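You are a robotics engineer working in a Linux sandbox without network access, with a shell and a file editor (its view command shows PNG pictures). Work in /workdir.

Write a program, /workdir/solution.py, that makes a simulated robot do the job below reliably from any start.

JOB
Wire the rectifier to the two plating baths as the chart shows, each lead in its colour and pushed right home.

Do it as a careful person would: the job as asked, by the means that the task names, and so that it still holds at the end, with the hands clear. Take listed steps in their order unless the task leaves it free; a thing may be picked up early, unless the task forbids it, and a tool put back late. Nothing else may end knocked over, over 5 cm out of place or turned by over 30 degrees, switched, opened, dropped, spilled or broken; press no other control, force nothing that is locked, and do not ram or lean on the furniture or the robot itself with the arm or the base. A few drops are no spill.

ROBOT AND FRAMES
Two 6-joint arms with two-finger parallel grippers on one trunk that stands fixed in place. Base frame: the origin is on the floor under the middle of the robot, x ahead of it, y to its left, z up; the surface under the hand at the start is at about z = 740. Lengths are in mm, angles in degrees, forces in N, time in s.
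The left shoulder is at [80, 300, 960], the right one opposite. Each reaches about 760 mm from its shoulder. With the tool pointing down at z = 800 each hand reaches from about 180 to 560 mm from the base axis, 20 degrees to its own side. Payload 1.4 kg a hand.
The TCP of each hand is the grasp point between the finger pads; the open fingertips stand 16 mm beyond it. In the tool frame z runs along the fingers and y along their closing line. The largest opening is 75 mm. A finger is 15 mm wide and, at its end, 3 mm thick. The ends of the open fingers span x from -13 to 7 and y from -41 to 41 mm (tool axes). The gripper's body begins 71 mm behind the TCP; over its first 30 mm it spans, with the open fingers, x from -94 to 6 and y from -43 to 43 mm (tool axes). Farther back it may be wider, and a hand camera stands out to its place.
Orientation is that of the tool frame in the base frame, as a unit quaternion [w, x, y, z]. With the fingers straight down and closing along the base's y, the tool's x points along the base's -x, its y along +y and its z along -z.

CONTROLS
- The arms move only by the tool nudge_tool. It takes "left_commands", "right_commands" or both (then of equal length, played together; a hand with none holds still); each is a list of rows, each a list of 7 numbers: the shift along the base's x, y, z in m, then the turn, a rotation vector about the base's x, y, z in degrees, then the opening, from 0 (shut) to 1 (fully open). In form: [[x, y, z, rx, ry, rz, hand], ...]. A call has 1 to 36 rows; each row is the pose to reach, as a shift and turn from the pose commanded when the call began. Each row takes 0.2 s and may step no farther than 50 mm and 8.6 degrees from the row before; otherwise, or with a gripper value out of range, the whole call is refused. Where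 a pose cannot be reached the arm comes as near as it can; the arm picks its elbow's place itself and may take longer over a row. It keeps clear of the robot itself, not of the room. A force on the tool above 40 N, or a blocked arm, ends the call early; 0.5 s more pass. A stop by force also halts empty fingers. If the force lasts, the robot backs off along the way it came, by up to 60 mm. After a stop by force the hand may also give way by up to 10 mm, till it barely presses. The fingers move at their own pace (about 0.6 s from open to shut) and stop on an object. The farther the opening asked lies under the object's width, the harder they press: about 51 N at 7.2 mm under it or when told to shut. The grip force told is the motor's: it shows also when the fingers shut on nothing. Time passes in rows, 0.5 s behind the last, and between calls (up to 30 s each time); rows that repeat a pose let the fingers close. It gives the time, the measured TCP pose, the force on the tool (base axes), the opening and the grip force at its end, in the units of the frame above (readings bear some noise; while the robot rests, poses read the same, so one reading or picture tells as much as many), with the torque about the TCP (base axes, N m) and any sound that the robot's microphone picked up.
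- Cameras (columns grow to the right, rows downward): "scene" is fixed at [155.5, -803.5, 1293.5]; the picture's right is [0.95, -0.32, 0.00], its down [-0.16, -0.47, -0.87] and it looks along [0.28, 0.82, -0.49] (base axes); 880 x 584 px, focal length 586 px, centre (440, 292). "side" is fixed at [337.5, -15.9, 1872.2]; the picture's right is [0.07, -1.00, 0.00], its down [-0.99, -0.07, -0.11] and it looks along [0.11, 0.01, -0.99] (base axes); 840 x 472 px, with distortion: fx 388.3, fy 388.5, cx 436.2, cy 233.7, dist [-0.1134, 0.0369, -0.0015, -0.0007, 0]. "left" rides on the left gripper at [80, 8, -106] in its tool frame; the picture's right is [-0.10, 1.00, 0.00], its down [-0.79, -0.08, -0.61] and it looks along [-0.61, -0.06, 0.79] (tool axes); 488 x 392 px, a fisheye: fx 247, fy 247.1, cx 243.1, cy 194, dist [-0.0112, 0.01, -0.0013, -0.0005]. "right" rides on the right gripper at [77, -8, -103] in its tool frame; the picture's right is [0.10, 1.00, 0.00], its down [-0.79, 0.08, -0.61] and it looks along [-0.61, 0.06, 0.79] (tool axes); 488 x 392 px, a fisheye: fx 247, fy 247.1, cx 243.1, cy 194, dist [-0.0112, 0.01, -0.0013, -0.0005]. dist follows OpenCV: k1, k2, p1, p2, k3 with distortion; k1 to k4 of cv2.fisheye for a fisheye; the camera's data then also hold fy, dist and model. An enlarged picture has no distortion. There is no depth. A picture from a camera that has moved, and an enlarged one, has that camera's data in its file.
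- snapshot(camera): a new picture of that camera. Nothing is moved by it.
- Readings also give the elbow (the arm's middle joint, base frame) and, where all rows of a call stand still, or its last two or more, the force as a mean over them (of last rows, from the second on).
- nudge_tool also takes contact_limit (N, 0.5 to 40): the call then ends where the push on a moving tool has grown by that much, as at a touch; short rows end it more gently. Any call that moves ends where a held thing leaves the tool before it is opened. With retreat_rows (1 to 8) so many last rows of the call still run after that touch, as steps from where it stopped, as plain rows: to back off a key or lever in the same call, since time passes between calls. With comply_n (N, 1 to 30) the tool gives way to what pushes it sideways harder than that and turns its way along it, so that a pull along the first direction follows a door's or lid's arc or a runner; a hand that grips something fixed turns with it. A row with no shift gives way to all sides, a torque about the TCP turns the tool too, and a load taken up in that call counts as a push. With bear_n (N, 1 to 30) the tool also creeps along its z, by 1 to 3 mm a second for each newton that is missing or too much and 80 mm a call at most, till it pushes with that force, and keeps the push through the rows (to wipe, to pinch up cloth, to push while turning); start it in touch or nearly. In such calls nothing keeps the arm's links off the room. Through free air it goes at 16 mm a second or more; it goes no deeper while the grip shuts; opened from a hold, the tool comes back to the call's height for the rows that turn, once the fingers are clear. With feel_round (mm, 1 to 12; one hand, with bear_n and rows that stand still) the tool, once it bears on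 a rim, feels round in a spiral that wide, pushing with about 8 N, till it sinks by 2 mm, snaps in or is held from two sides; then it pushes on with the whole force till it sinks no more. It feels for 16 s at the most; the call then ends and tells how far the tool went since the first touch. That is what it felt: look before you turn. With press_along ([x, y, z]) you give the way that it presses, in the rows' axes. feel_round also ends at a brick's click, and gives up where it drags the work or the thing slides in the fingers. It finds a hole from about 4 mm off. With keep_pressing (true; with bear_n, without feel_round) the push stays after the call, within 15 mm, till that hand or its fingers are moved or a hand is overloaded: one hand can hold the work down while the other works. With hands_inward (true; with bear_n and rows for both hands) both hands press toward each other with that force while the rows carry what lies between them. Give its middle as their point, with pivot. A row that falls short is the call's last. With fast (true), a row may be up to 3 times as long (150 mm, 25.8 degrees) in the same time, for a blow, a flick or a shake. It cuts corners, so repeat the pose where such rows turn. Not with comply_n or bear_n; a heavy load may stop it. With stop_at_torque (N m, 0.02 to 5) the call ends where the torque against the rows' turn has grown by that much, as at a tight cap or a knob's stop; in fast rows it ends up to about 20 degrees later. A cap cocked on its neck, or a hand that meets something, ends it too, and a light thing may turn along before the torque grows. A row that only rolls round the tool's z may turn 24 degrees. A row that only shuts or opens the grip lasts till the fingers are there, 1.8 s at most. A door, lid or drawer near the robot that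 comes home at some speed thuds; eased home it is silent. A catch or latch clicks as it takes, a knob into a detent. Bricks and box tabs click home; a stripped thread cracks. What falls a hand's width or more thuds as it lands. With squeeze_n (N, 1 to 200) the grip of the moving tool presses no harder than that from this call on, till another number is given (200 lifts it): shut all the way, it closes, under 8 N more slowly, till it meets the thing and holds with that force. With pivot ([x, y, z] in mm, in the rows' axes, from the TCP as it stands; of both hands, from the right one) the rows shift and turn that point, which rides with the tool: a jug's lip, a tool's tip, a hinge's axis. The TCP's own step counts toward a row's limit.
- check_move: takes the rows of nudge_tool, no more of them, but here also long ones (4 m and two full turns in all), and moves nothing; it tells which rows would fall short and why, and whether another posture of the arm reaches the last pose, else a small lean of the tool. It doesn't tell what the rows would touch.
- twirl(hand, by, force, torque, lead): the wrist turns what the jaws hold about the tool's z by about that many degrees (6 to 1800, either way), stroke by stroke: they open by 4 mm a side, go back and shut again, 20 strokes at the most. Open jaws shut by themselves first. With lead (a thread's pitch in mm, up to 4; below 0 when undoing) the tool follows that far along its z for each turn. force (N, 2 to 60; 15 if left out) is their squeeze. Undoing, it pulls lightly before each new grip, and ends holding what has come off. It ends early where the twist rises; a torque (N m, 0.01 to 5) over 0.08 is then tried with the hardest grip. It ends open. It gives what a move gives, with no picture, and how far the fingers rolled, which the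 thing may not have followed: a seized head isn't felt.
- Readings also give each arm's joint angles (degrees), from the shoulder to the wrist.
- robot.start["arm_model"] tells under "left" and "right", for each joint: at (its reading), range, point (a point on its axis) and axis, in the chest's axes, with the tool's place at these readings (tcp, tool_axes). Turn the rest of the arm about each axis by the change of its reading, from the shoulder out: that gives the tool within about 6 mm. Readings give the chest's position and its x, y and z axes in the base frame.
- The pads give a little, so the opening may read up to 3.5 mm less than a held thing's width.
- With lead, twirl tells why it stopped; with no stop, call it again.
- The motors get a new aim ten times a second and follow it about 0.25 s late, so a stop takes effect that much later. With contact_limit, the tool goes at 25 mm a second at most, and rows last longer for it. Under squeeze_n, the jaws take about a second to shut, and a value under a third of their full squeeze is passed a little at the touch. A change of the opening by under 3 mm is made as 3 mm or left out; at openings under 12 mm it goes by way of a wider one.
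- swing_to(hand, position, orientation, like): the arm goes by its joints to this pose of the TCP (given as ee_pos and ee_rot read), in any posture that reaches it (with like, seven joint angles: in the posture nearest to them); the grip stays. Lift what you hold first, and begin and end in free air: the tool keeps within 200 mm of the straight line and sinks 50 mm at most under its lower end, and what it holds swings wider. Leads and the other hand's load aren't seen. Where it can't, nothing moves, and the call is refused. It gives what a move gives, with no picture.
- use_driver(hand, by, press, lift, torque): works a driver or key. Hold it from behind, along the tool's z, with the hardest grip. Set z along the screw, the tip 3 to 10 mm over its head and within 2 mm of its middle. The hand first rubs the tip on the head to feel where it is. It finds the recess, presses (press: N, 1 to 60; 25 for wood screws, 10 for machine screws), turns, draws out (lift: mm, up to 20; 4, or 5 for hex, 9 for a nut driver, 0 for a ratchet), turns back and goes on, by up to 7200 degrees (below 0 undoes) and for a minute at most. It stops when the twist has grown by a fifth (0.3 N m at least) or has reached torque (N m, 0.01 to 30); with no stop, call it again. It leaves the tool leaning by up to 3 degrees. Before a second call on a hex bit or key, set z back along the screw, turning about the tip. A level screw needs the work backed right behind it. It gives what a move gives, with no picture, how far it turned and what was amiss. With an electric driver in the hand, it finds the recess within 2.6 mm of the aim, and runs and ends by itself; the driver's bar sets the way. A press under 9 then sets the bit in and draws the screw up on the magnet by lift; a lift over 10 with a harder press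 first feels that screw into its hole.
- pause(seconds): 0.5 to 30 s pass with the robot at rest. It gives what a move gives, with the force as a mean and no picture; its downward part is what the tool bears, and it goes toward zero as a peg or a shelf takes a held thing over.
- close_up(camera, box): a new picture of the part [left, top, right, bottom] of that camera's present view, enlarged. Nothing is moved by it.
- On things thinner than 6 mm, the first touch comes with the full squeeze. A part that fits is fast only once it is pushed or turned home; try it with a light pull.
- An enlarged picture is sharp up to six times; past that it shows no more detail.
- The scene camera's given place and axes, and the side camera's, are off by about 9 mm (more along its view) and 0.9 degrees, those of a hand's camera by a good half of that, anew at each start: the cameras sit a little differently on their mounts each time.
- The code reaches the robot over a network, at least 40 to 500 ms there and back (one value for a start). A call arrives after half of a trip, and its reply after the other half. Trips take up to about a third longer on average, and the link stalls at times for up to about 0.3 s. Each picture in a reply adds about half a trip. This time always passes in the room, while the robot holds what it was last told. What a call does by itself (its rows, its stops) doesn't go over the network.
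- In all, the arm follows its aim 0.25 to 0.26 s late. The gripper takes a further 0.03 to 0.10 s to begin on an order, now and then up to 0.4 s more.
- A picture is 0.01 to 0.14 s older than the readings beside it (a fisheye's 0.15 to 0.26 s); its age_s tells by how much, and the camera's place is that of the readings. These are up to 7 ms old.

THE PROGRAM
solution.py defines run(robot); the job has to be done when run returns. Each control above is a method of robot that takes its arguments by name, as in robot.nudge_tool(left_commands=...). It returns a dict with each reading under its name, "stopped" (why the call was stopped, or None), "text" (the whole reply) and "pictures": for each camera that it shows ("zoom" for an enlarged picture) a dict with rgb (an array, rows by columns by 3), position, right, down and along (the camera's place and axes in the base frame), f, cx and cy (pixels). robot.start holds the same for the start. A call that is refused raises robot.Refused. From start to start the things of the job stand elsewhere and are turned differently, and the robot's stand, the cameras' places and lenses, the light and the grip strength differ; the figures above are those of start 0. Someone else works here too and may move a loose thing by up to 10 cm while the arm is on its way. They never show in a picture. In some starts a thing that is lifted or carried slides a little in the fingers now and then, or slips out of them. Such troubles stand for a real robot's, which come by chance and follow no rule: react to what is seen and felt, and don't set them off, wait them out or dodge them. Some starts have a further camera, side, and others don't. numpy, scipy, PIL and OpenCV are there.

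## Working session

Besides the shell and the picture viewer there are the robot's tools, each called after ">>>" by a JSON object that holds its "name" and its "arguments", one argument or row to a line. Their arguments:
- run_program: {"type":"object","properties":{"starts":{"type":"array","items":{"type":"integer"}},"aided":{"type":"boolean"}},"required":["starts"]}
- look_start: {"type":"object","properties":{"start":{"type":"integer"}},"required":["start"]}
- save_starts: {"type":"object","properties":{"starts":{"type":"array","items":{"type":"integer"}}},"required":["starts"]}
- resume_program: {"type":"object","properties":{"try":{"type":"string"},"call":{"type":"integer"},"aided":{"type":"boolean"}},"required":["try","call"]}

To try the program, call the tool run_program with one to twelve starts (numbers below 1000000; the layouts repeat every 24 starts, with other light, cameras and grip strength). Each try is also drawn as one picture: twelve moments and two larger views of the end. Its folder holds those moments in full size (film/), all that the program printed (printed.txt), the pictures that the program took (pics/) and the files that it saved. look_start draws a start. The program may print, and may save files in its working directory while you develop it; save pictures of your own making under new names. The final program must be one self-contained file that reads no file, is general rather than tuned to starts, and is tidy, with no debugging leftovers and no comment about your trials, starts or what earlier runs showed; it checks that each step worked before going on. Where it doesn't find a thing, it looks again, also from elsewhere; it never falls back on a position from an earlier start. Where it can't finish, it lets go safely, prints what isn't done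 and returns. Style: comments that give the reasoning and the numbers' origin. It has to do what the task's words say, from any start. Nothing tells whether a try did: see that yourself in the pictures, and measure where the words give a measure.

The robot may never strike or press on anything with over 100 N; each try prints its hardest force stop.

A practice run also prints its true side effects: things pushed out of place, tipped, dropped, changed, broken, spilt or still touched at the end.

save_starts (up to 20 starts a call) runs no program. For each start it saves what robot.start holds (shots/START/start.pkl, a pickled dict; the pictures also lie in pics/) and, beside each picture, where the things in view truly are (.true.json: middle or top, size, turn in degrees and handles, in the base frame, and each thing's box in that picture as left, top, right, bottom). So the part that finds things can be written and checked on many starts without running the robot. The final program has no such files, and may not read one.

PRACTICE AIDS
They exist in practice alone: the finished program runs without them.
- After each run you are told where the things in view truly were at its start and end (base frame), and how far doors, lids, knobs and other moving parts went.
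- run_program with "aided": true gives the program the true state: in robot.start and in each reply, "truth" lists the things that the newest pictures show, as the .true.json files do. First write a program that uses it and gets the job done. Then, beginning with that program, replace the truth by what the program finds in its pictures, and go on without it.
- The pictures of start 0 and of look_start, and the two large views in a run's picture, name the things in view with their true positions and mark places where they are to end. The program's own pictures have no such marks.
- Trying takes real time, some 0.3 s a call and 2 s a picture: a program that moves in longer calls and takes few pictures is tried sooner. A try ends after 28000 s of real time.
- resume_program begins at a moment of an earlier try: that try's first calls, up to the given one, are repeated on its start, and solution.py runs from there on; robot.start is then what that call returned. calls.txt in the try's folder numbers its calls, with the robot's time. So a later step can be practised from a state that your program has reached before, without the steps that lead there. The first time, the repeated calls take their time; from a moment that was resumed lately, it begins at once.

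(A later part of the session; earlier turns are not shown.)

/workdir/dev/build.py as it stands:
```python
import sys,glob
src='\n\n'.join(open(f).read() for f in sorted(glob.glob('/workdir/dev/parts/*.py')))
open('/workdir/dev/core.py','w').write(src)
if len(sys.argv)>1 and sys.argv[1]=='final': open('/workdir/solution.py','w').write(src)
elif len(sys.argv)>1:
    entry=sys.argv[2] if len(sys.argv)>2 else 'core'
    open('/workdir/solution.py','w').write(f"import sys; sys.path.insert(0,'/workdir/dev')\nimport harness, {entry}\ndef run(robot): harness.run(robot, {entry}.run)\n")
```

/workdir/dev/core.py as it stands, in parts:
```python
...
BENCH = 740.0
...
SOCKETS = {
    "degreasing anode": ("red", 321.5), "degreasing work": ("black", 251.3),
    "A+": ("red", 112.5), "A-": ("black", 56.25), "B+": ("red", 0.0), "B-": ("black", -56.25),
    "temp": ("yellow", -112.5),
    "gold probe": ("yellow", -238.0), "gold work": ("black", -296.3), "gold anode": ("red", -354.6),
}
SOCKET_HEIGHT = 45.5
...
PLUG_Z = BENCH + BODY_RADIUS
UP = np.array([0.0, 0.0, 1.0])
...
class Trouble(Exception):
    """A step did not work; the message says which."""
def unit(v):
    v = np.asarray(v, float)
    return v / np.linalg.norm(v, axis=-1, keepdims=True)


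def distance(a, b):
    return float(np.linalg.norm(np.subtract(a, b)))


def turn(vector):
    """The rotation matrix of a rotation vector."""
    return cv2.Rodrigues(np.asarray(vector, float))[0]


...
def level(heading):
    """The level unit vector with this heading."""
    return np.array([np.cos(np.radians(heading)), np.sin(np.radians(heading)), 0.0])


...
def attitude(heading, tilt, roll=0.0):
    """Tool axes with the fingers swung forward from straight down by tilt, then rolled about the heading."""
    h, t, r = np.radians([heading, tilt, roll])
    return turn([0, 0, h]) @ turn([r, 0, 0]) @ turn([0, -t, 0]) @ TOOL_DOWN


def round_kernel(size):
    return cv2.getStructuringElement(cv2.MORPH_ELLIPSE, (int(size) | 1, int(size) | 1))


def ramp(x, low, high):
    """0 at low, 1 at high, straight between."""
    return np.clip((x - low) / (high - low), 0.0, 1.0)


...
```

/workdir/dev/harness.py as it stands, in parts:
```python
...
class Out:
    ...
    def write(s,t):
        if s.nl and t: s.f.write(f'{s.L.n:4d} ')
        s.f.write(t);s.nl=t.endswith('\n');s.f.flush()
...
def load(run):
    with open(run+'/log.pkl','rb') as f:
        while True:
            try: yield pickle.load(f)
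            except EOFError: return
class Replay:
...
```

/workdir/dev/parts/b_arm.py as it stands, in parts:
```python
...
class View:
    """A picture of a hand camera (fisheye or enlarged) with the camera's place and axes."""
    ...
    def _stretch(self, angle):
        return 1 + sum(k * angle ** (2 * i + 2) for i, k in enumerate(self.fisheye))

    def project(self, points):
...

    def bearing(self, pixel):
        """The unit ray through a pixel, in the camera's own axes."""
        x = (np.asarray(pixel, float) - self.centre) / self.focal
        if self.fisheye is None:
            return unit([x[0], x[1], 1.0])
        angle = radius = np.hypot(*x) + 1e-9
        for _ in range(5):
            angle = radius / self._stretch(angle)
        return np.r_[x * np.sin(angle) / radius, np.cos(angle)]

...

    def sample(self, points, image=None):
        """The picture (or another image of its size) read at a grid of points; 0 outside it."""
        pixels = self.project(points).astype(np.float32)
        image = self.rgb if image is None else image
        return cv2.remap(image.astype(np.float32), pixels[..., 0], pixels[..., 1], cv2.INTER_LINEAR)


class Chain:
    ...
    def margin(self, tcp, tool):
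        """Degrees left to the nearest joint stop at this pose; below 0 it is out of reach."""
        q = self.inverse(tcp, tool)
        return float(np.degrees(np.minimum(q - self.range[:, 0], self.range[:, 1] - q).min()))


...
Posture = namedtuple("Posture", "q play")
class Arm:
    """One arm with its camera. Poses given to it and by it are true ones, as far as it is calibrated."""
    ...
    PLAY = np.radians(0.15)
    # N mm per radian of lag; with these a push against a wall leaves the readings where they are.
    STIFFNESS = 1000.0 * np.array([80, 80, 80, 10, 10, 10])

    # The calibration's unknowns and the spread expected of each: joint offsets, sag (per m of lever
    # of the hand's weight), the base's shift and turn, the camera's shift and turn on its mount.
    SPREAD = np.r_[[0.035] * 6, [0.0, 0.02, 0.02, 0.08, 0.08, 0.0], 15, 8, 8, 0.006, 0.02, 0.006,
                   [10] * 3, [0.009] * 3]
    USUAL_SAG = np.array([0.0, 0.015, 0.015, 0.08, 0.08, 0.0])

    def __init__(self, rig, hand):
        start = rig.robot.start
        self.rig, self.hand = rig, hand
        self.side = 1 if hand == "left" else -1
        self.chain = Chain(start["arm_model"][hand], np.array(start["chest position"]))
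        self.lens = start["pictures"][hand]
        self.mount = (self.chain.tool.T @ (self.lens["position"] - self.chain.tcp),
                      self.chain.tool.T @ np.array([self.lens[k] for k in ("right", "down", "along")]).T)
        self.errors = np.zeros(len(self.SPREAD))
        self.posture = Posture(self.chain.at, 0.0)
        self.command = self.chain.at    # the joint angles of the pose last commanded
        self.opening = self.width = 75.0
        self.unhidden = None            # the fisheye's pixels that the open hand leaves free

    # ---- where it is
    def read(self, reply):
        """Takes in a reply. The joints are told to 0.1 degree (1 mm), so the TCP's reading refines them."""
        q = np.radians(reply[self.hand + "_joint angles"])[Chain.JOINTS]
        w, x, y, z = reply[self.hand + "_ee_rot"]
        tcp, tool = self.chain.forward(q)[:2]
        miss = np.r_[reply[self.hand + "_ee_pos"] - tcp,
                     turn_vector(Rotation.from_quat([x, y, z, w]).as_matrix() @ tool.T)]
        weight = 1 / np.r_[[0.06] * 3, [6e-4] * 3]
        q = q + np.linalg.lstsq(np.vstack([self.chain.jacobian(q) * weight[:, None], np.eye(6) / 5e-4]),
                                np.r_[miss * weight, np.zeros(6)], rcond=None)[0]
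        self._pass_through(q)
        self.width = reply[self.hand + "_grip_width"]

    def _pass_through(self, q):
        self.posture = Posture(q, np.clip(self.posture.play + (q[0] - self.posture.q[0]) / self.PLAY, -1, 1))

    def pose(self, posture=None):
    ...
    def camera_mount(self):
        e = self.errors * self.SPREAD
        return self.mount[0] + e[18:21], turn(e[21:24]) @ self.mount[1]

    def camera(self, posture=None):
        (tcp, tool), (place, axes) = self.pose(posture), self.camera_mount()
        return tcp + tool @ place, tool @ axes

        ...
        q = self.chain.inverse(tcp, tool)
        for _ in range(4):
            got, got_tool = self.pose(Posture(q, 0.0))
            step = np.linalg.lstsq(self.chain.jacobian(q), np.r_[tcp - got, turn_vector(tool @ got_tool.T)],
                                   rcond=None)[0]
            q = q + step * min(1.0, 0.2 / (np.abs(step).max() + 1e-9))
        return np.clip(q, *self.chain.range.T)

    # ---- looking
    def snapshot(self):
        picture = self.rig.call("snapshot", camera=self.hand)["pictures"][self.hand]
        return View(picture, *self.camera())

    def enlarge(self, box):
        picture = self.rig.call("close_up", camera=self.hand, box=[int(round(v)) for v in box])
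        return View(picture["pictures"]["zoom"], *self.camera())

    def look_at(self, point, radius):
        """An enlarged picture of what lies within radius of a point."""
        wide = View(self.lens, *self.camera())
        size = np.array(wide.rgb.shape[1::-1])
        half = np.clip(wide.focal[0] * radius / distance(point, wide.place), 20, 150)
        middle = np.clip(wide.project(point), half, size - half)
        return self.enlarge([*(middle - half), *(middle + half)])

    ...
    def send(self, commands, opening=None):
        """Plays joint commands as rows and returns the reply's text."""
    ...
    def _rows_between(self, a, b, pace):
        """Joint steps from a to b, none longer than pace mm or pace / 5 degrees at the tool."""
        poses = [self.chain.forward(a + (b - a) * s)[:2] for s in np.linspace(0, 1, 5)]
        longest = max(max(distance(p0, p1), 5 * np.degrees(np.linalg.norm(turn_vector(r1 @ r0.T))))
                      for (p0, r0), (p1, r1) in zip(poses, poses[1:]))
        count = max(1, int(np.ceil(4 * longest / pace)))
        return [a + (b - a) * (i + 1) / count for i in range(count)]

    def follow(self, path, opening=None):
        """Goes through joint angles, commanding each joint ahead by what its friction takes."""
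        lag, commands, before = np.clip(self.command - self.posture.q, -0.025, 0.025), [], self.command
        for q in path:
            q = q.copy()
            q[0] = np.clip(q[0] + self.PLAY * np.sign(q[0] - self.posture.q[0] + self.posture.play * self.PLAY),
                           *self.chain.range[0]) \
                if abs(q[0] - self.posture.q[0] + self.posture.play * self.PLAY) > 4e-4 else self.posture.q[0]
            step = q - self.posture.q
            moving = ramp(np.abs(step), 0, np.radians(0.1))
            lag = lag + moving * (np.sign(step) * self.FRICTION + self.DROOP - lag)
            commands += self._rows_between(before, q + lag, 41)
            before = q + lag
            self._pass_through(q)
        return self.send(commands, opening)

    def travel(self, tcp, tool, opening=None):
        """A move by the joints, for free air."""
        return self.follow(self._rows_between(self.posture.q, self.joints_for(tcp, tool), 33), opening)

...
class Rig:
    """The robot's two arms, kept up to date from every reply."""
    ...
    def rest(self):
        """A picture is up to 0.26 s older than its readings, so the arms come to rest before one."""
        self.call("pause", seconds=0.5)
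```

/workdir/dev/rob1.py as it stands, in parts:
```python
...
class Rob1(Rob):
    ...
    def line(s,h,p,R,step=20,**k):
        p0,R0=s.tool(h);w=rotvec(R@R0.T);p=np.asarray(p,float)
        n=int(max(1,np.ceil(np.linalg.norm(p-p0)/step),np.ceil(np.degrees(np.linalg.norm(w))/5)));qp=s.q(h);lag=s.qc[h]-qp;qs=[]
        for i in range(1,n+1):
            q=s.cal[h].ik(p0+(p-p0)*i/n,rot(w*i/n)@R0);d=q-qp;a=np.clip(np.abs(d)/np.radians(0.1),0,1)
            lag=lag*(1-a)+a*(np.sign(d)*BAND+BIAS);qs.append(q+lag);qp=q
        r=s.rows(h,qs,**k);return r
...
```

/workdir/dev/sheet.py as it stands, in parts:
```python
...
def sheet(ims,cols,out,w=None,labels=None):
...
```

View /workdir/v/a.png

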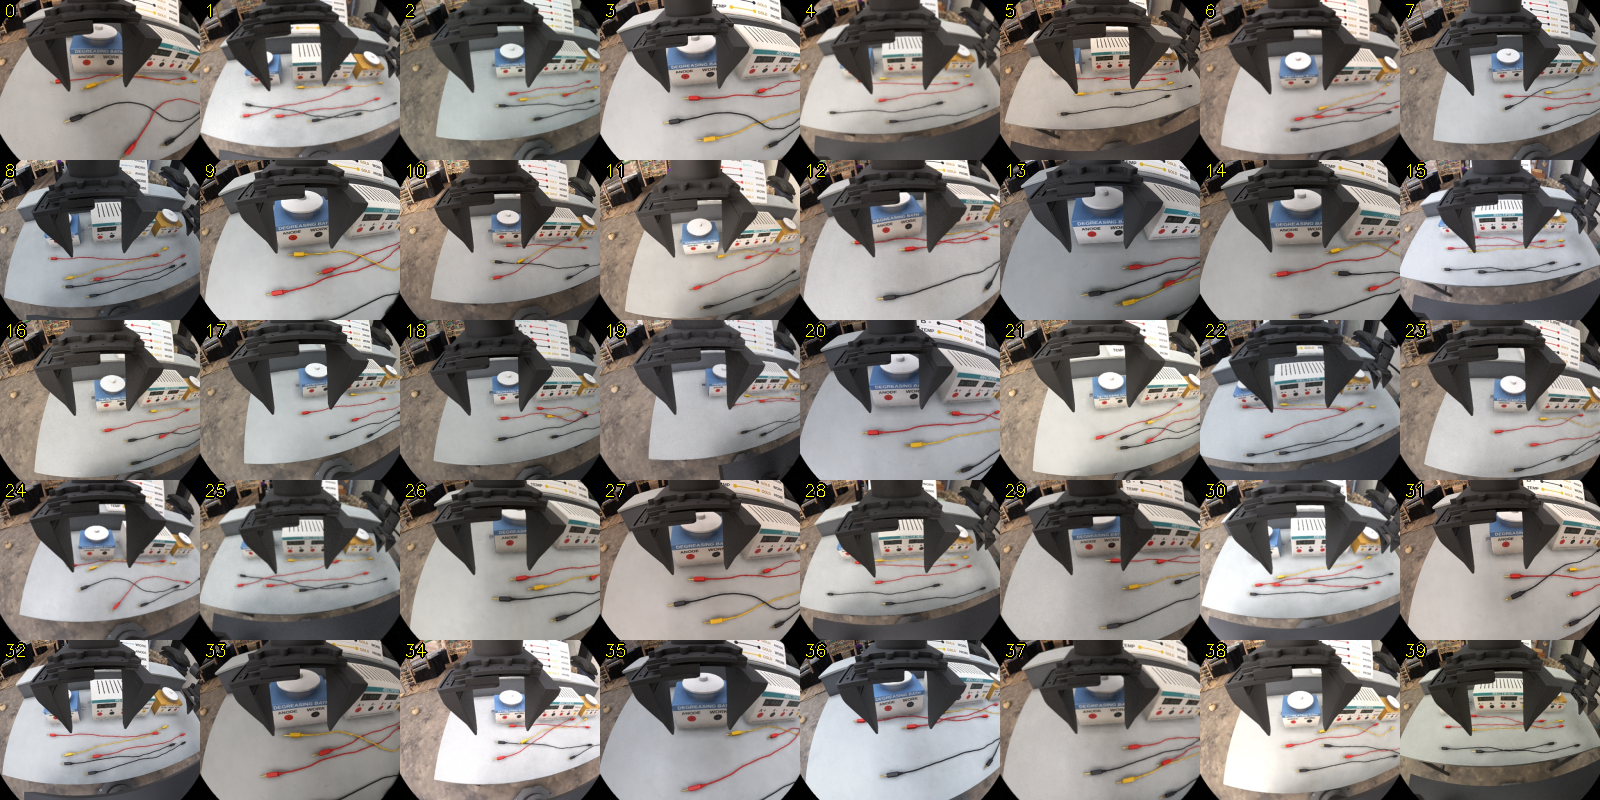

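```bash
cd /workdir && python3 - <<'E'
import re
p='dev/parts/b_arm.py';s=open(p).read()
a=s.index("    def follow(self");b=s.index("    def travel(self")
s=s[:a]+'''    def follow(self, path, opening=None):
        """Goes through joint angles, commanding each joint ahead by what its friction and play take."""
        posture, commands = self.posture, [self.command]
        lag = np.clip(self.command - posture.q, -0.025, 0.025)
        for q in path:
            swing = q[0] - posture.q[0] + posture.play * self.PLAY
            q = q + np.eye(6)[0] * self.PLAY * (np.sign(swing) if abs(swing) > 4e-4 else posture.play)
            step = q - posture.q
            lag = lag + ramp(np.abs(step), 0, np.radians(0.1)) * (np.sign(step) * self.FRICTION + self.DROOP - lag)
            commands += self._rows_between(commands[-1], q + lag, 41)
            posture = self._moved(posture, q)
            if abs(q[0] - path[-1][0]) > 3 * self.PLAY:
                self.posture = posture      # the next reading is reached from this side
        return self.send(commands[1:], opening)

'''+s[b:]
s=s.replace('''        self._pass_through(q)
        self.width''','''        self.posture = self._moved(self.posture, q)
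        self.width''')
s=s.replace('''    def _pass_through(self, q):
        self.posture = Posture(q, np.clip(self.posture.play + (q[0] - self.posture.q[0]) / self.PLAY, -1, 1))
''','''    def _moved(self, posture, q):
        return Posture(q, np.clip(posture.play + (q[0] - posture.q[0]) / self.PLAY, -1, 1))
''')
s=s.replace("        self.unhidden = None            # the fisheye's pixels that the open hand leaves free\n","")
a=s.index("    def bearing(self");b=s.index("    def sample(self")
s=s[:a]+'''    def bearing(self, pixels):
        """The unit rays through pixels, in the camera's own axes."""
        x = (np.asarray(pixels, float) - self.centre) / self.focal
        radius = np.linalg.norm(x, axis=-1, keepdims=True) + 1e-9
        angle = np.arctan(radius)
        if self.fisheye is not None:
            for _ in range(5):
                angle = radius / self._stretch(angle)
        return np.concatenate([x * np.sin(angle) / radius, np.cos(angle)], -1)

    def meet(self, pixels, point, normal):
        """Where the rays through pixels meet a plane; those that point away from it end far off."""
        rays = self.bearing(pixels) @ self.axes.T
        gap = (point - self.place) @ normal
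        return self.place + rays * (abs(gap) / np.maximum(np.sign(gap) * rays @ normal, 1e-3))[..., None]

'''+s[b:]
open(p,'w').write(s)
E
cat > dev/parts/c_survey.py <<'E'
# ---------------------------------------------------------------------------------------------------
# The survey: finds the row of sockets and calibrates both arms on it
# ---------------------------------------------------------------------------------------------------
def whitened(rgb, size):
    """Each channel as a share of the pale ground around it, which undoes light and colour cast."""
    ground = cv2.morphologyEx(cv2.GaussianBlur(rgb, (0, 0), 1 + size / 40), cv2.MORPH_CLOSE,
                              np.ones((int(size) | 1,) * 2, np.uint8))
    return rgb.astype(np.float32) / np.maximum(ground, 1)


def colour_name(shares):
    red, green, blue = shares
    return "black" if red < 1.4 * blue + 0.1 else "red" if green - blue < 0.35 * (red - blue) else "yellow"


class Row:
    """Where the panels stand."""

    def __init__(self, x, y, heading):
        self.numbers = np.array([x, y, heading])
        self.middle = np.array([x, y, BENCH + SOCKET_HEIGHT])
        self.heading, self.inward, self.left = heading, level(heading), level(heading + 90)

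    def socket(self, name):
        return self.middle + self.left * SOCKETS[name][1]

    def place(self, before, left, height):
        """The point so far before the panels, left of their middle and above the bench."""
        before, left, height = (np.asarray(v, float)[..., None] for v in (before, left, height))
        return self.middle - self.inward * before + self.left * left + UP * (height - SOCKET_HEIGHT)

    def before(self, points):
        return (self.middle - points) @ self.inward

    def leftward(self, points):
        return (points - self.middle) @ self.left


def find_discs(view):
    """The colour and pixel of each clean ellipse on a pale ground."""
    zoom = 3    # for outlines finer than a pixel
    image = cv2.resize(whitened(view.rgb, 41), None, fx=zoom, fy=zoom, interpolation=cv2.INTER_CUBIC)
    # Red, yellow and black all lack blue. Opening the mask rids it of lettering.
    mask = cv2.morphologyEx(np.uint8(image[..., 2] < 0.6), cv2.MORPH_OPEN, round_kernel(3 * zoom))
    discs = []
    for outline in cv2.findContours(mask, cv2.RETR_LIST, cv2.CHAIN_APPROX_NONE)[0]:
        if not 40 < len(outline) < 500 or cv2.contourArea(outline, True) > 0:
            continue
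        middle, axes, angle = cv2.fitEllipse(outline)
        spokes = outline[:, 0] - middle
        radii = np.linalg.norm(2 * spokes @ turn([0, 0, np.radians(angle)])[:2, :2] / np.maximum(axes, 1), axis=1)
        if axes[0] > 0.35 * axes[1] and radii.std() < 0.04:
            x, y = np.round(middle + 0.65 * spokes).astype(int).T
            discs.append((colour_name(np.median(image[y, x], 0)), (np.array(middle) + 0.5) / zoom - 0.5))
    return discs


def name_discs(view, discs, row):
    """Tells the sockets by their colours and spacing, though the camera's pose is still rough.

    Laid on the panels' plane and written as complex numbers, two discs taken for two sockets fix a
    shift, turn and scale. The guess that brings the most other discs onto sockets wins.
    """
    spots = []
    for colour, pixel in discs:
        point = view.meet(pixel, row.middle, row.inward)
        if abs(point[2] - row.middle[2]) < 90:
            spots.append((colour, complex(row.leftward(point), point[2]), pixel))
    best = {}
    for (colour_a, a, _), (colour_b, b, _) in itertools.combinations(spots, 2):
        for (kind_a, at_a), (kind_b, at_b) in itertools.permutations(SOCKETS.values(), 2):
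            scale = (at_a - at_b) / (a - b)
            if (kind_a, kind_b) == (colour_a, colour_b) and 0.65 < abs(scale) < 1.5 and abs(np.angle(scale)) < 0.2:
                named = {name: pixel for colour, spot, pixel in spots for name, (kind, at) in SOCKETS.items()
                         if kind == colour and abs(at_a + (spot - a) * scale - at) < 7}
                best = max(best, named, key=len)
    return best if len(best) >= 4 else {}


def find_lumps(view, arm, row):
    """The colour and pixel of each thing on the bench that is as thick as a plug, not as a cord."""
    zoom = 2
    image = cv2.resize(whitened(view.rgb, 61), None, fx=zoom, fy=zoom, interpolation=cv2.INTER_CUBIC)
    points = view.meet(np.indices(view.rgb.shape[1::-1]).T, PLUG_Z * UP, UP)
    mm_per_pixel = np.linalg.norm(points - view.place, axis=-1) / view.focal[0] / zoom
    usable = arm.sees(view, points) & (row.before(points) > 3) & (mm_per_pixel < 1.2)
    mm_per_pixel, usable = (cv2.resize(np.float32(m), None, fx=zoom, fy=zoom) for m in (mm_per_pixel, usable))
    depth = cv2.distanceTransform(np.uint8(image[..., 2] < 0.6), cv2.DIST_L2, 0) * mm_per_pixel
    labels = ndimage.label(depth > 4.6)[0]      # two cords side by side are 4 mm deep, a plug 6 to 8
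    lumps = []
    for label, box in enumerate(ndimage.find_objects(labels), 1):
        core = labels[box] == label
        if usable[box][core].min() > 0.5 and 25 < np.sum(mm_per_pixel[box][core] ** 2) < 220:
            middle = np.add(ndimage.center_of_mass(core), [box[0].start, box[1].start])[::-1]
            lumps.append((colour_name(np.median(image[box][core], 0)), (middle + 0.5) / zoom - 0.5))
    return lumps


def find_fingertips(arm, views):
    """The rays to the tips of the open fingers, which alone stay dark from picture to picture."""
    zoom, half = 6, 36
    steady = np.percentile([view.rgb.max(-1) for view in views], 75, axis=0).astype(np.float32)
    mounted = View(arm.lens, *arm.mount)
    rays = []
    for tip in Arm.FINGERTIPS:
        x, y = np.round(mounted.project(tip)).astype(int) - half
        patch = cv2.resize(steady[y:y + 2 * half, x:x + 2 * half], None, fx=zoom, fy=zoom,
                           interpolation=cv2.INTER_CUBIC)
        labels = ndimage.label(patch < np.mean(np.percentile(patch, [2, 60])))[0]
        rows, columns = np.nonzero(labels == 1 + np.bincount(labels.ravel())[1:].argmax())
        apex = np.array([columns[rows < rows.min() + 2 * zoom].mean(), rows.min()])
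        rays.append(mounted.bearing((apex + 0.5) / zoom - 0.5 + [x, y]))
    return np.array(rays)


class Survey:
    """Pictures from many postures, and the arms' errors and the row's place that explain them all.

    The sockets give scale and direction, but lie on one line; the plugs, all at one height, fix the
    turn about that line. The fingertips tie each camera to its hand.
    """

    # Poses (x, y toward the arm's own side, z, heading, tilt, roll) from which to seek the row. They
    # are well above the units, wherever these stand.
    SEEKING = ((300, 130, 950, 0, 18, 0), (300, 20, 980, 0, 15, 0), (260, 250, 960, -15, 22, 0))
    # Poses like those of picking and plugging, with x counted from the panels.
    WORKING = ((-160, 330, 850, -45, 30, 0), (-140, 280, 825, 0, 37, 18), (-150, 280, 835, 62, 35, 0),
               (-160, 110, 850, 35, 32, 0), (-150, 60, 870, 0, 35, 0), (-140, -10, 825, 0, 37, -20),
               (-170, 0, 835, -72, 35, 0), (-200, 230, 1030, 0, 10, 0))
    NOISE = 0.4 / 247   # of a ray: 0.4 pixels

    Shot = namedtuple("Shot", "arm posture view discs marks")

    def __init__(self, rig):
        self.rig, self.shots, self.fingertips = rig, [], {}
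        self.row = Row(550.0, 0.0, 0.0)     # a first guess for the fit: ahead, at the edge of reach
        self.plugs = np.zeros((0, 2))

    def run(self):
        for arm in self.rig.arms:
            arm.swing(*arm.parking())
        for arm in self.rig.arms:
            if not any(self.shoot(arm, *pose) for pose in self.SEEKING):
                raise Trouble(f"the {arm.hand} camera does not find the sockets")
            self.fit(10)
            for x, *pose in self.WORKING:
                self.shoot(arm, self.row.middle[0] + x, *pose)
            self.fingertips[arm] = find_fingertips(arm, [shot.view for shot in self.shots if shot.arm is arm])
            arm.travel(*arm.parking())
        self.solve()
        return self.row

    def shoot(self, arm, x, y, z, heading, tilt, roll):
        tcp, tool = np.array([x, y * arm.side, z], float), attitude(heading * arm.side, tilt, roll * arm.side)
        if arm.chain.margin(tcp, tool) < 2:
            return False
        arm.travel(tcp, tool, 75)
        self.rig.rest()
        view = arm.snapshot()
        discs = find_discs(view)
        self.shots.append(self.Shot(arm, arm.posture, view, discs, name_discs(view, discs, self.row)))
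        return bool(self.shots[-1].marks)

    def solve(self):
        self.fit(10)
        for gate in (10, 3):
            self.mark_sockets(gate)
            self.fit(gate)
        self.mark_plugs()
        self.fit(8)
        misses = self.fit(2)
        if np.median(misses) > 2.5:
            raise Trouble("the pictures of the sockets do not agree with each other")

    def mark_sockets(self, gate):
        for shot in self.shots:
            shot.marks.clear()
            shot.marks.update({name: pixel for colour, pixel in shot.discs for name in SOCKETS
                               if SOCKETS[name][0] == colour
                               and distance(shot.view.project(self.row.socket(name)), pixel) < gate})

    def mark_plugs(self):
        """Groups the lumps of all pictures by place; steep views, which place them best, come first."""
        lumps = [(shot, colour, pixel, shot.view.meet(pixel, PLUG_Z * UP, UP))
                 for shot in self.shots for colour, pixel in find_lumps(shot.view, shot.arm, self.row)]
        lumps.sort(key=lambda lump: unit(lump[3] - lump[0].view.place)[2])
        plugs = []
        while lumps:
            _, kind, _, place = lumps[0]
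            same = [colour == kind and np.linalg.norm(np.cross(place - point, unit(point - shot.view.place))) < 12
                    for shot, colour, _, point in lumps]
            if sum(same) >= 3:
                for shot, _, pixel, _ in itertools.compress(lumps, same):
                    shot.marks[len(plugs)] = pixel
                plugs.append(place[:2])
            lumps = [lump for lump, taken in zip(lumps, same) if not taken]
        self.plugs = np.reshape(plugs, (-1, 2))

    def fit(self, tolerance):
        """Least squares in which misses beyond tolerance (in units of noise) count less and less."""
        left, right = self.rig.arms
        shots = [shot for shot in self.shots if shot.marks]
        rays = [shot.view.bearing(list(shot.marks.values())) for shot in shots]
        cameras = {}

        def adopt(numbers):
            left.errors, right.errors, row, plugs = np.split(numbers, np.cumsum([len(Arm.SPREAD)] * 2 + [3]))
            self.row, self.plugs = Row(*row), plugs.reshape(-1, 2)

        def misses():
            for index, (shot, seen) in enumerate(zip(shots, rays)):
                key = index, shot.arm.errors.tobytes()
                if key not in cameras:
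                    cameras[key] = shot.arm.camera(shot.posture)
                place, axes = cameras[key]
                points = [self.row.socket(m) if m in SOCKETS else [*self.plugs[m], PLUG_Z] for m in shot.marks]
                # The middle of a plug's outline is only good to about 1 mm.
                noise = [[self.NOISE if m in SOCKETS else self.NOISE + 1 / distance(point, place)]
                         for m, point in zip(shot.marks, points)]
                yield (unit(points - place) @ axes - seen) / noise
            for arm, seen in self.fingertips.items():
                place, axes = arm.camera_mount()
                yield (unit(Arm.FINGERTIPS - place) @ axes - seen) / self.NOISE

        def residuals(numbers):
            adopt(numbers)
            miss = np.vstack(list(misses()))
            size = np.sum(miss ** 2, 1, keepdims=True) / tolerance ** 2 + 1e-12
            return np.r_[(miss * np.sqrt(np.log1p(size) / size)).ravel(), left.errors, right.errors,
                         self.row.heading / 5]

        start = np.r_[left.errors, right.errors, self.row.numbers, self.plugs.ravel()]
        adopt(least_squares(residuals, start, x_scale="jac", ftol=1e-4, max_nfev=25).x)
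        for shot in self.shots:
            shot.view.place, shot.view.axes = shot.arm.camera(shot.posture)
        return np.linalg.norm(np.vstack(list(misses())), axis=1)
E
python3 - <<'E'
p='/workdir/dev/parts/b_arm.py';s=open(p).read()
s=s.replace('''    USUAL_SAG = np.array([0.0, 0.015, 0.015, 0.08, 0.08, 0.0])
''','''    USUAL_SAG = np.array([0.0, 0.015, 0.015, 0.08, 0.08, 0.0])
    # The corners of the open fingers that stand out in the hand's own camera, in tool axes.
    FINGERTIPS = np.array([[5.7, 39.45, 16.2], [5.7, -39.45, 16.2]])
''')
s=s.replace('''    # ---- looking
''','''    def parking(self):
        """A pose high up on the arm's own side, clear of the work and of the other arm."""
        return np.array([270.0, 430.0 * self.side, 1020.0]), attitude(0, 10)

    # ---- looking
    def sees(self, view, points):
        """Which points lie on the open side of the line through the fingertips in this arm's view."""
        place, axes = self.camera_mount()
        normal = unit(np.cross(*(self.FINGERTIPS - place))) @ axes
        return unit(points - view.place) @ view.axes @ normal * np.sign(normal[1]) < -0.01

''')
open(p,'w').write(s)
E
cat > dev/collect1.py <<'E'
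from core import *
def run(robot):
    rig=Rig(robot);S=Survey(rig)
    row=S.run();print('row',row.numbers,[len(s.marks) for s in S.shots],len(S.plugs))
    for a in rig.arms: a.travel(row.place(200,250*a.side,290),attitude(0,10))
    rig.rest()
    for a in rig.arms:
        a.snapshot()
        for y in(130,400): a.look_at(row.place(140,y*a.side,0),175)
E
python3 dev/build.py dev collect1; cat > /tmp/s.py <<'E'
import sys;sys.path.insert(0,'/workdir/dev')
from core import *;import pickle
class R: start=pickle.load(open('shots/0/start.pkl','rb'))
rig=Rig(R);a=rig.arms[0]
print(a.chain.margin(*a.parking()))
for p in Survey.SEEKING: print(p,a.chain.margin(p[:3],attitude(*p[3:])))
for p in Survey.WORKING: print(p,[round(a.chain.margin(np.add(p[:3],[x,0,0]),attitude(*p[3:]))) for x in(460,490,540,590,620)])
print(np.degrees(a.chain.range))
E
python3 /tmp/s.py
```

```text
10.963814419304658
(300, 130, 950, 0, 18, 0) 33.35944223412219
(300, 20, 980, 0, 15, 0) 18.301255618985348
(260, 250, 960, -15, 22, 0) 33.30734185537967
(-160, 330, 850, -45, 30, 0) [31, 37, 48, 60, 58]
(-140, 280, 825, 0, 37, 18) [19, 25, 35, 47, 55]
(-150, 280, 835, 62, 35, 0) [35, 41, 46, 48, 49]
(-160, 110, 850, 35, 32, 0) [36, 41, 48, 49, 47]
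(-150, 60, 870, 0, 35, 0) [50, 54, 63, 65, 63]
(-140, -10, 825, 0, 37, -20) [43, 48, 57, 67, 75]
(-170, 0, 835, -72, 35, 0) [47, 52, 63, 68, 66]
(-200, 230, 1030, 0, 10, 0) [8, 10, 10, 8, 5]
[[-148.  173.]
 [ -88.  118.]
 [   2.  175.]
 [ -88.   88.]
 [   2.  178.]
 [-118.  118.]]
```

>>> {"name": "run_program", "arguments": {
  "starts": [0,1,2],
  "aided": true
}}

```text
start 0: the program ran to its end; ended at 90 s after 67 calls; force stops 0; side effects: none; picture: runs/009_start0/film.png
truly, at the start (base frame, mm): red lead middle [512.0, 157.0, 743.0]; red plug middle [503.0, 406.0, 746.0], turned 156.0 degrees; red plug middle [505.0, -95.0, 746.0], turned -1.0 degrees; black lead middle [378.0, 120.0, 742.0]; black plug middle [388.0, 352.0, 746.0], turned 152.0 degrees; black plug middle [337.0, -119.0, 746.0], turned 95.0 degrees; yellow lead middle [501.0, 70.0, 743.0]; yellow plug middle [483.0, 312.0, 746.0], turned -31.0 degrees; yellow plug middle [484.0, -179.0, 746.0], turned 113.0 degrees; black lead middle [316.0, -136.0, 742.0]; black plug middle [289.0, 115.0, 746.0], turned 88.0 degrees; black plug middle [342.0, -387.0, 746.0], turned 78.0 degrees; red lead middle [383.0, 16.0, 743.0]; red plug middle [299.0, 231.0, 746.0], turned 28.0 degrees; red plug middle [342.0, -223.0, 746.0], turned 71.0 degrees
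truly, at the end (base frame, mm): red lead middle [512.0, 157.0, 743.0]; red plug middle [503.0, 406.0, 746.0], turned 156.0 degrees; red plug middle [505.0, -95.0, 746.0], turned -1.0 degrees; black lead middle [378.0, 120.0, 742.0]; black plug middle [388.0, 352.0, 746.0], turned 152.0 degrees; black plug middle [337.0, -119.0, 746.0], turned 95.0 degrees; yellow lead middle [501.0, 70.0, 743.0]; yellow plug middle [483.0, 312.0, 746.0], turned -31.0 degrees; yellow plug middle [484.0, -179.0, 746.0], turned 113.0 degrees; black lead middle [316.0, -136.0, 742.0]; black plug middle [289.0, 115.0, 746.0], turned 88.0 degrees; black plug middle [342.0, -387.0, 746.0], turned 78.0 degrees; red lead middle [383.0, 16.0, 743.0]; red plug middle [299.0, 231.0, 746.0], turned 28.0 degrees; red plug middle [342.0, -223.0, 746.0], turned 71.0 degrees

start 1: the program ran to its end; ended at 96 s after 67 calls; force stops 0; side effects: none; picture: runs/009_start1/film.png
truly, at the start (base frame, mm): red lead middle [383.0, 166.0, 743.0]; red plug middle [325.0, 411.0, 746.0], turned -9.0 degrees; red plug middle [440.0, -79.0, 746.0], turned 84.0 degrees; black lead middle [334.0, 161.0, 742.0]; black plug middle [379.0, 409.0, 746.0], turned 89.0 degrees; black plug middle [294.0, -87.0, 746.0], turned 72.0 degrees; yellow lead middle [455.0, -87.0, 742.0]; yellow plug middle [461.0, 165.0, 746.0], turned 77.0 degrees; yellow plug middle [448.0, -339.0, 746.0], turned 92.0 degrees; black lead middle [302.0, -131.0, 743.0]; black plug middle [299.0, 120.0, 746.0], turned -89.0 degrees; black plug middle [294.0, -383.0, 746.0], turned 42.0 degrees; red lead middle [341.0, 10.0, 743.0]; red plug middle [326.0, 262.0, 746.0], turned -83.0 degrees; red plug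 middle [351.0, -242.0, 746.0], turned 74.0 degrees
truly, at the end (base frame, mm): red lead middle [383.0, 166.0, 743.0]; red plug middle [325.0, 411.0, 746.0], turned -9.0 degrees; red plug middle [440.0, -79.0, 746.0], turned 84.0 degrees; black lead middle [334.0, 161.0, 742.0]; black plug middle [379.0, 409.0, 746.0], turned 89.0 degrees; black plug middle [294.0, -87.0, 746.0], turned 72.0 degrees; yellow lead middle [455.0, -87.0, 742.0]; yellow plug middle [461.0, 165.0, 746.0], turned 77.0 degrees; yellow plug middle [448.0, -339.0, 746.0], turned 92.0 degrees; black lead middle [302.0, -131.0, 743.0]; black plug middle [299.0, 120.0, 746.0], turned -89.0 degrees; black plug middle [294.0, -383.0, 746.0], turned 42.0 degrees; red lead middle [341.0, 10.0, 743.0]; red plug middle [326.0, 262.0, 746.0], turned -83.0 degrees; red plug middle [351.0, -242.0, 746.0], turned 74.0 degrees

start 2: the program ran to its end; ended at 83 s after 67 calls; force stops 0; side effects: none; picture: runs/009_start2/film.png
truly, at the start (base frame, mm): red lead middle [449.0, 2.0, 742.0]; red plug middle [441.0, 254.0, 746.0], turned 100.0 degrees; red plug middle [457.0, -250.0, 746.0], turned 70.0 degrees; black lead middle [358.0, 53.0, 742.0]; black plug middle [389.0, 303.0, 746.0], turned 77.0 degrees; black plug middle [327.0, -197.0, 746.0], turned 65.0 degrees; yellow lead middle [405.0, -40.0, 742.0]; yellow plug middle [407.0, 212.0, 746.0], turned 89.0 degrees; yellow plug middle [403.0, -292.0, 746.0], turned 89.0 degrees; black lead middle [306.0, -84.0, 742.0]; black plug middle [312.0, 168.0, 746.0], turned 82.0 degrees; black plug middle [300.0, -336.0, 746.0], turned 71.0 degrees; red lead middle [413.0, -262.0, 743.0]; red plug middle [397.0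, -10.0, 746.0], turned -86.0 degrees; red plug middle [427.0, -513.0, 746.0], turned 66.0 degrees
truly, at the end (base frame, mm): red lead middle [449.0, 2.0, 742.0]; red plug middle [441.0, 254.0, 746.0], turned 100.0 degrees; red plug middle [457.0, -250.0, 746.0], turned 70.0 degrees; black lead middle [358.0, 53.0, 742.0]; black plug middle [389.0, 303.0, 746.0], turned 77.0 degrees; black plug middle [327.0, -197.0, 746.0], turned 65.0 degrees; yellow lead middle [405.0, -40.0, 742.0]; yellow plug middle [407.0, 212.0, 746.0], turned 89.0 degrees; yellow plug middle [403.0, -292.0, 746.0], turned 89.0 degrees; black lead middle [306.0, -84.0, 742.0]; black plug middle [312.0, 168.0, 746.0], turned 82.0 degrees; black plug middle [300.0, -336.0, 746.0], turned 71.0 degrees; red lead middle [413.0, -262.0, 743.0]; red plug middle [397.0, -10.0, 746.0], turned -86.0 degrees; red plug middle [427.0, -513.0, 746.0], turned 66.0 degrees
```

```bash
cd /workdir && cat runs/009_*/out.txt; cat > dev/ev1.py <<'E'
import sys,time,glob;sys.path.insert(0,'/workdir/dev')
from core import *;from harness import *;from sheet import sheet
def true_plugs(truth):
    out=[];leads=[t for t in truth if 'lead' in t['name']]
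    for t in truth:
        if 'plug' in t['name']:
            c=np.array(t['centre']);col=t['name'].split()[0]
            E=[(np.array(e),k) for k,l in enumerate(leads) if l['name'].startswith(col) for e in l['corners']]
            if not E: continue
            e,k=min(E,key=lambda e:abs(distance(e[0],c)-27));d=unit(c-e+1e-9);out.append((col,c-4*d,d,k))
    return out
def survey(run):
    R=Replay(run);rig=Rig(R);S=Survey(rig);S.run();return R,rig,S
if __name__=='__main__':
  for run in sys.argv[1:]:
    t=time.time();R,rig,S=survey(run);m=S.fit(2);T=true_plugs(R.start['truth'])
    e=np.array([min((p-t[1][:2] for t in T),key=np.linalg.norm) for p in S.plugs]);ok=np.linalg.norm(e,axis=1)<10
    print(run,S.row.numbers,'miss',np.percentile(m,[50,90,100]),'tips',m[-4:].max().round(1),'plugs',len(e),ok.sum(),e[ok].mean(0),e[ok].std(0),''.join('%x'%sum(k in SOCKETS for k in s.marks) for s in S.shots),''.join('%x'%sum(k not in SOCKETS for k in s.marks) for s in S.shots),round(time.time()-t),flush=True)
    if len(sys.argv)==2:
        ims=[]
        for s in S.shots:
            im=s.view.rgb[...,::-1].copy()
            for k,p in s.marks.items(): cv2.circle(im,tuple(p.round().astype(int)),2,(0,255,0) if k in SOCKETS else (255,0,255),-1)
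            ims.append(im[::-1,::-1])
        sheet(ims,5,'v/a.png',390)
E
python3 dev/ev1.py runs/009_*; python3 dev/ev1.py runs/009_start1
```

```text
  58 row [543.95  -0.5    0.31] [13, 9, 9, 6, 9, 15, 11, 6, 14, 14, 7, 7, 3, 10, 14, 8, 5, 14] 11
  67 wall 55 cpu 6
  58 row [493.75  46.28  -0.2 ] [18, 8, 8, 4, 9, 17, 12, 6, 14, 15, 5, 7, 6, 10, 14, 13, 5, 13] 10
  67 wall 57 cpu 6
  58 row [541.3  -44.03   0.54] [15, 7, 8, 4, 9, 14, 12, 5, 11, 17, 8, 10, 4, 9, 14, 10, 3, 12] 10
  67 wall 53 cpu 5
runs/009_start0 [543.96  -0.5    0.31] miss [0.4  0.99 6.78] tips 0.8 plugs 11 10 [ 3.43 -0.56] [1.22 0.95] 646259747746259648 753446427731155216 5
runs/009_start1 [493.75  46.28  -0.2 ] miss [0.46 1.1  6.3 ] tips 2.3 plugs 10 10 [ 3.25 -3.24] [1.3  0.84] a4515a747735369847 843347527822345516 5
runs/009_start2 [541.3  -44.03   0.54] miss [0.46 0.98 3.01] tips 1.8 plugs 10 10 [0.93 5.01] [2.72 1.45] 73525994684625a637 843245315944244405 5
runs/009_start1 [493.75  46.28  -0.2 ] miss [0.46 1.1  6.3 ] tips 2.3 plugs 10 10 [ 3.25 -3.24] [1.3  0.84] a4515a747735369847 843347527822345516 5
```

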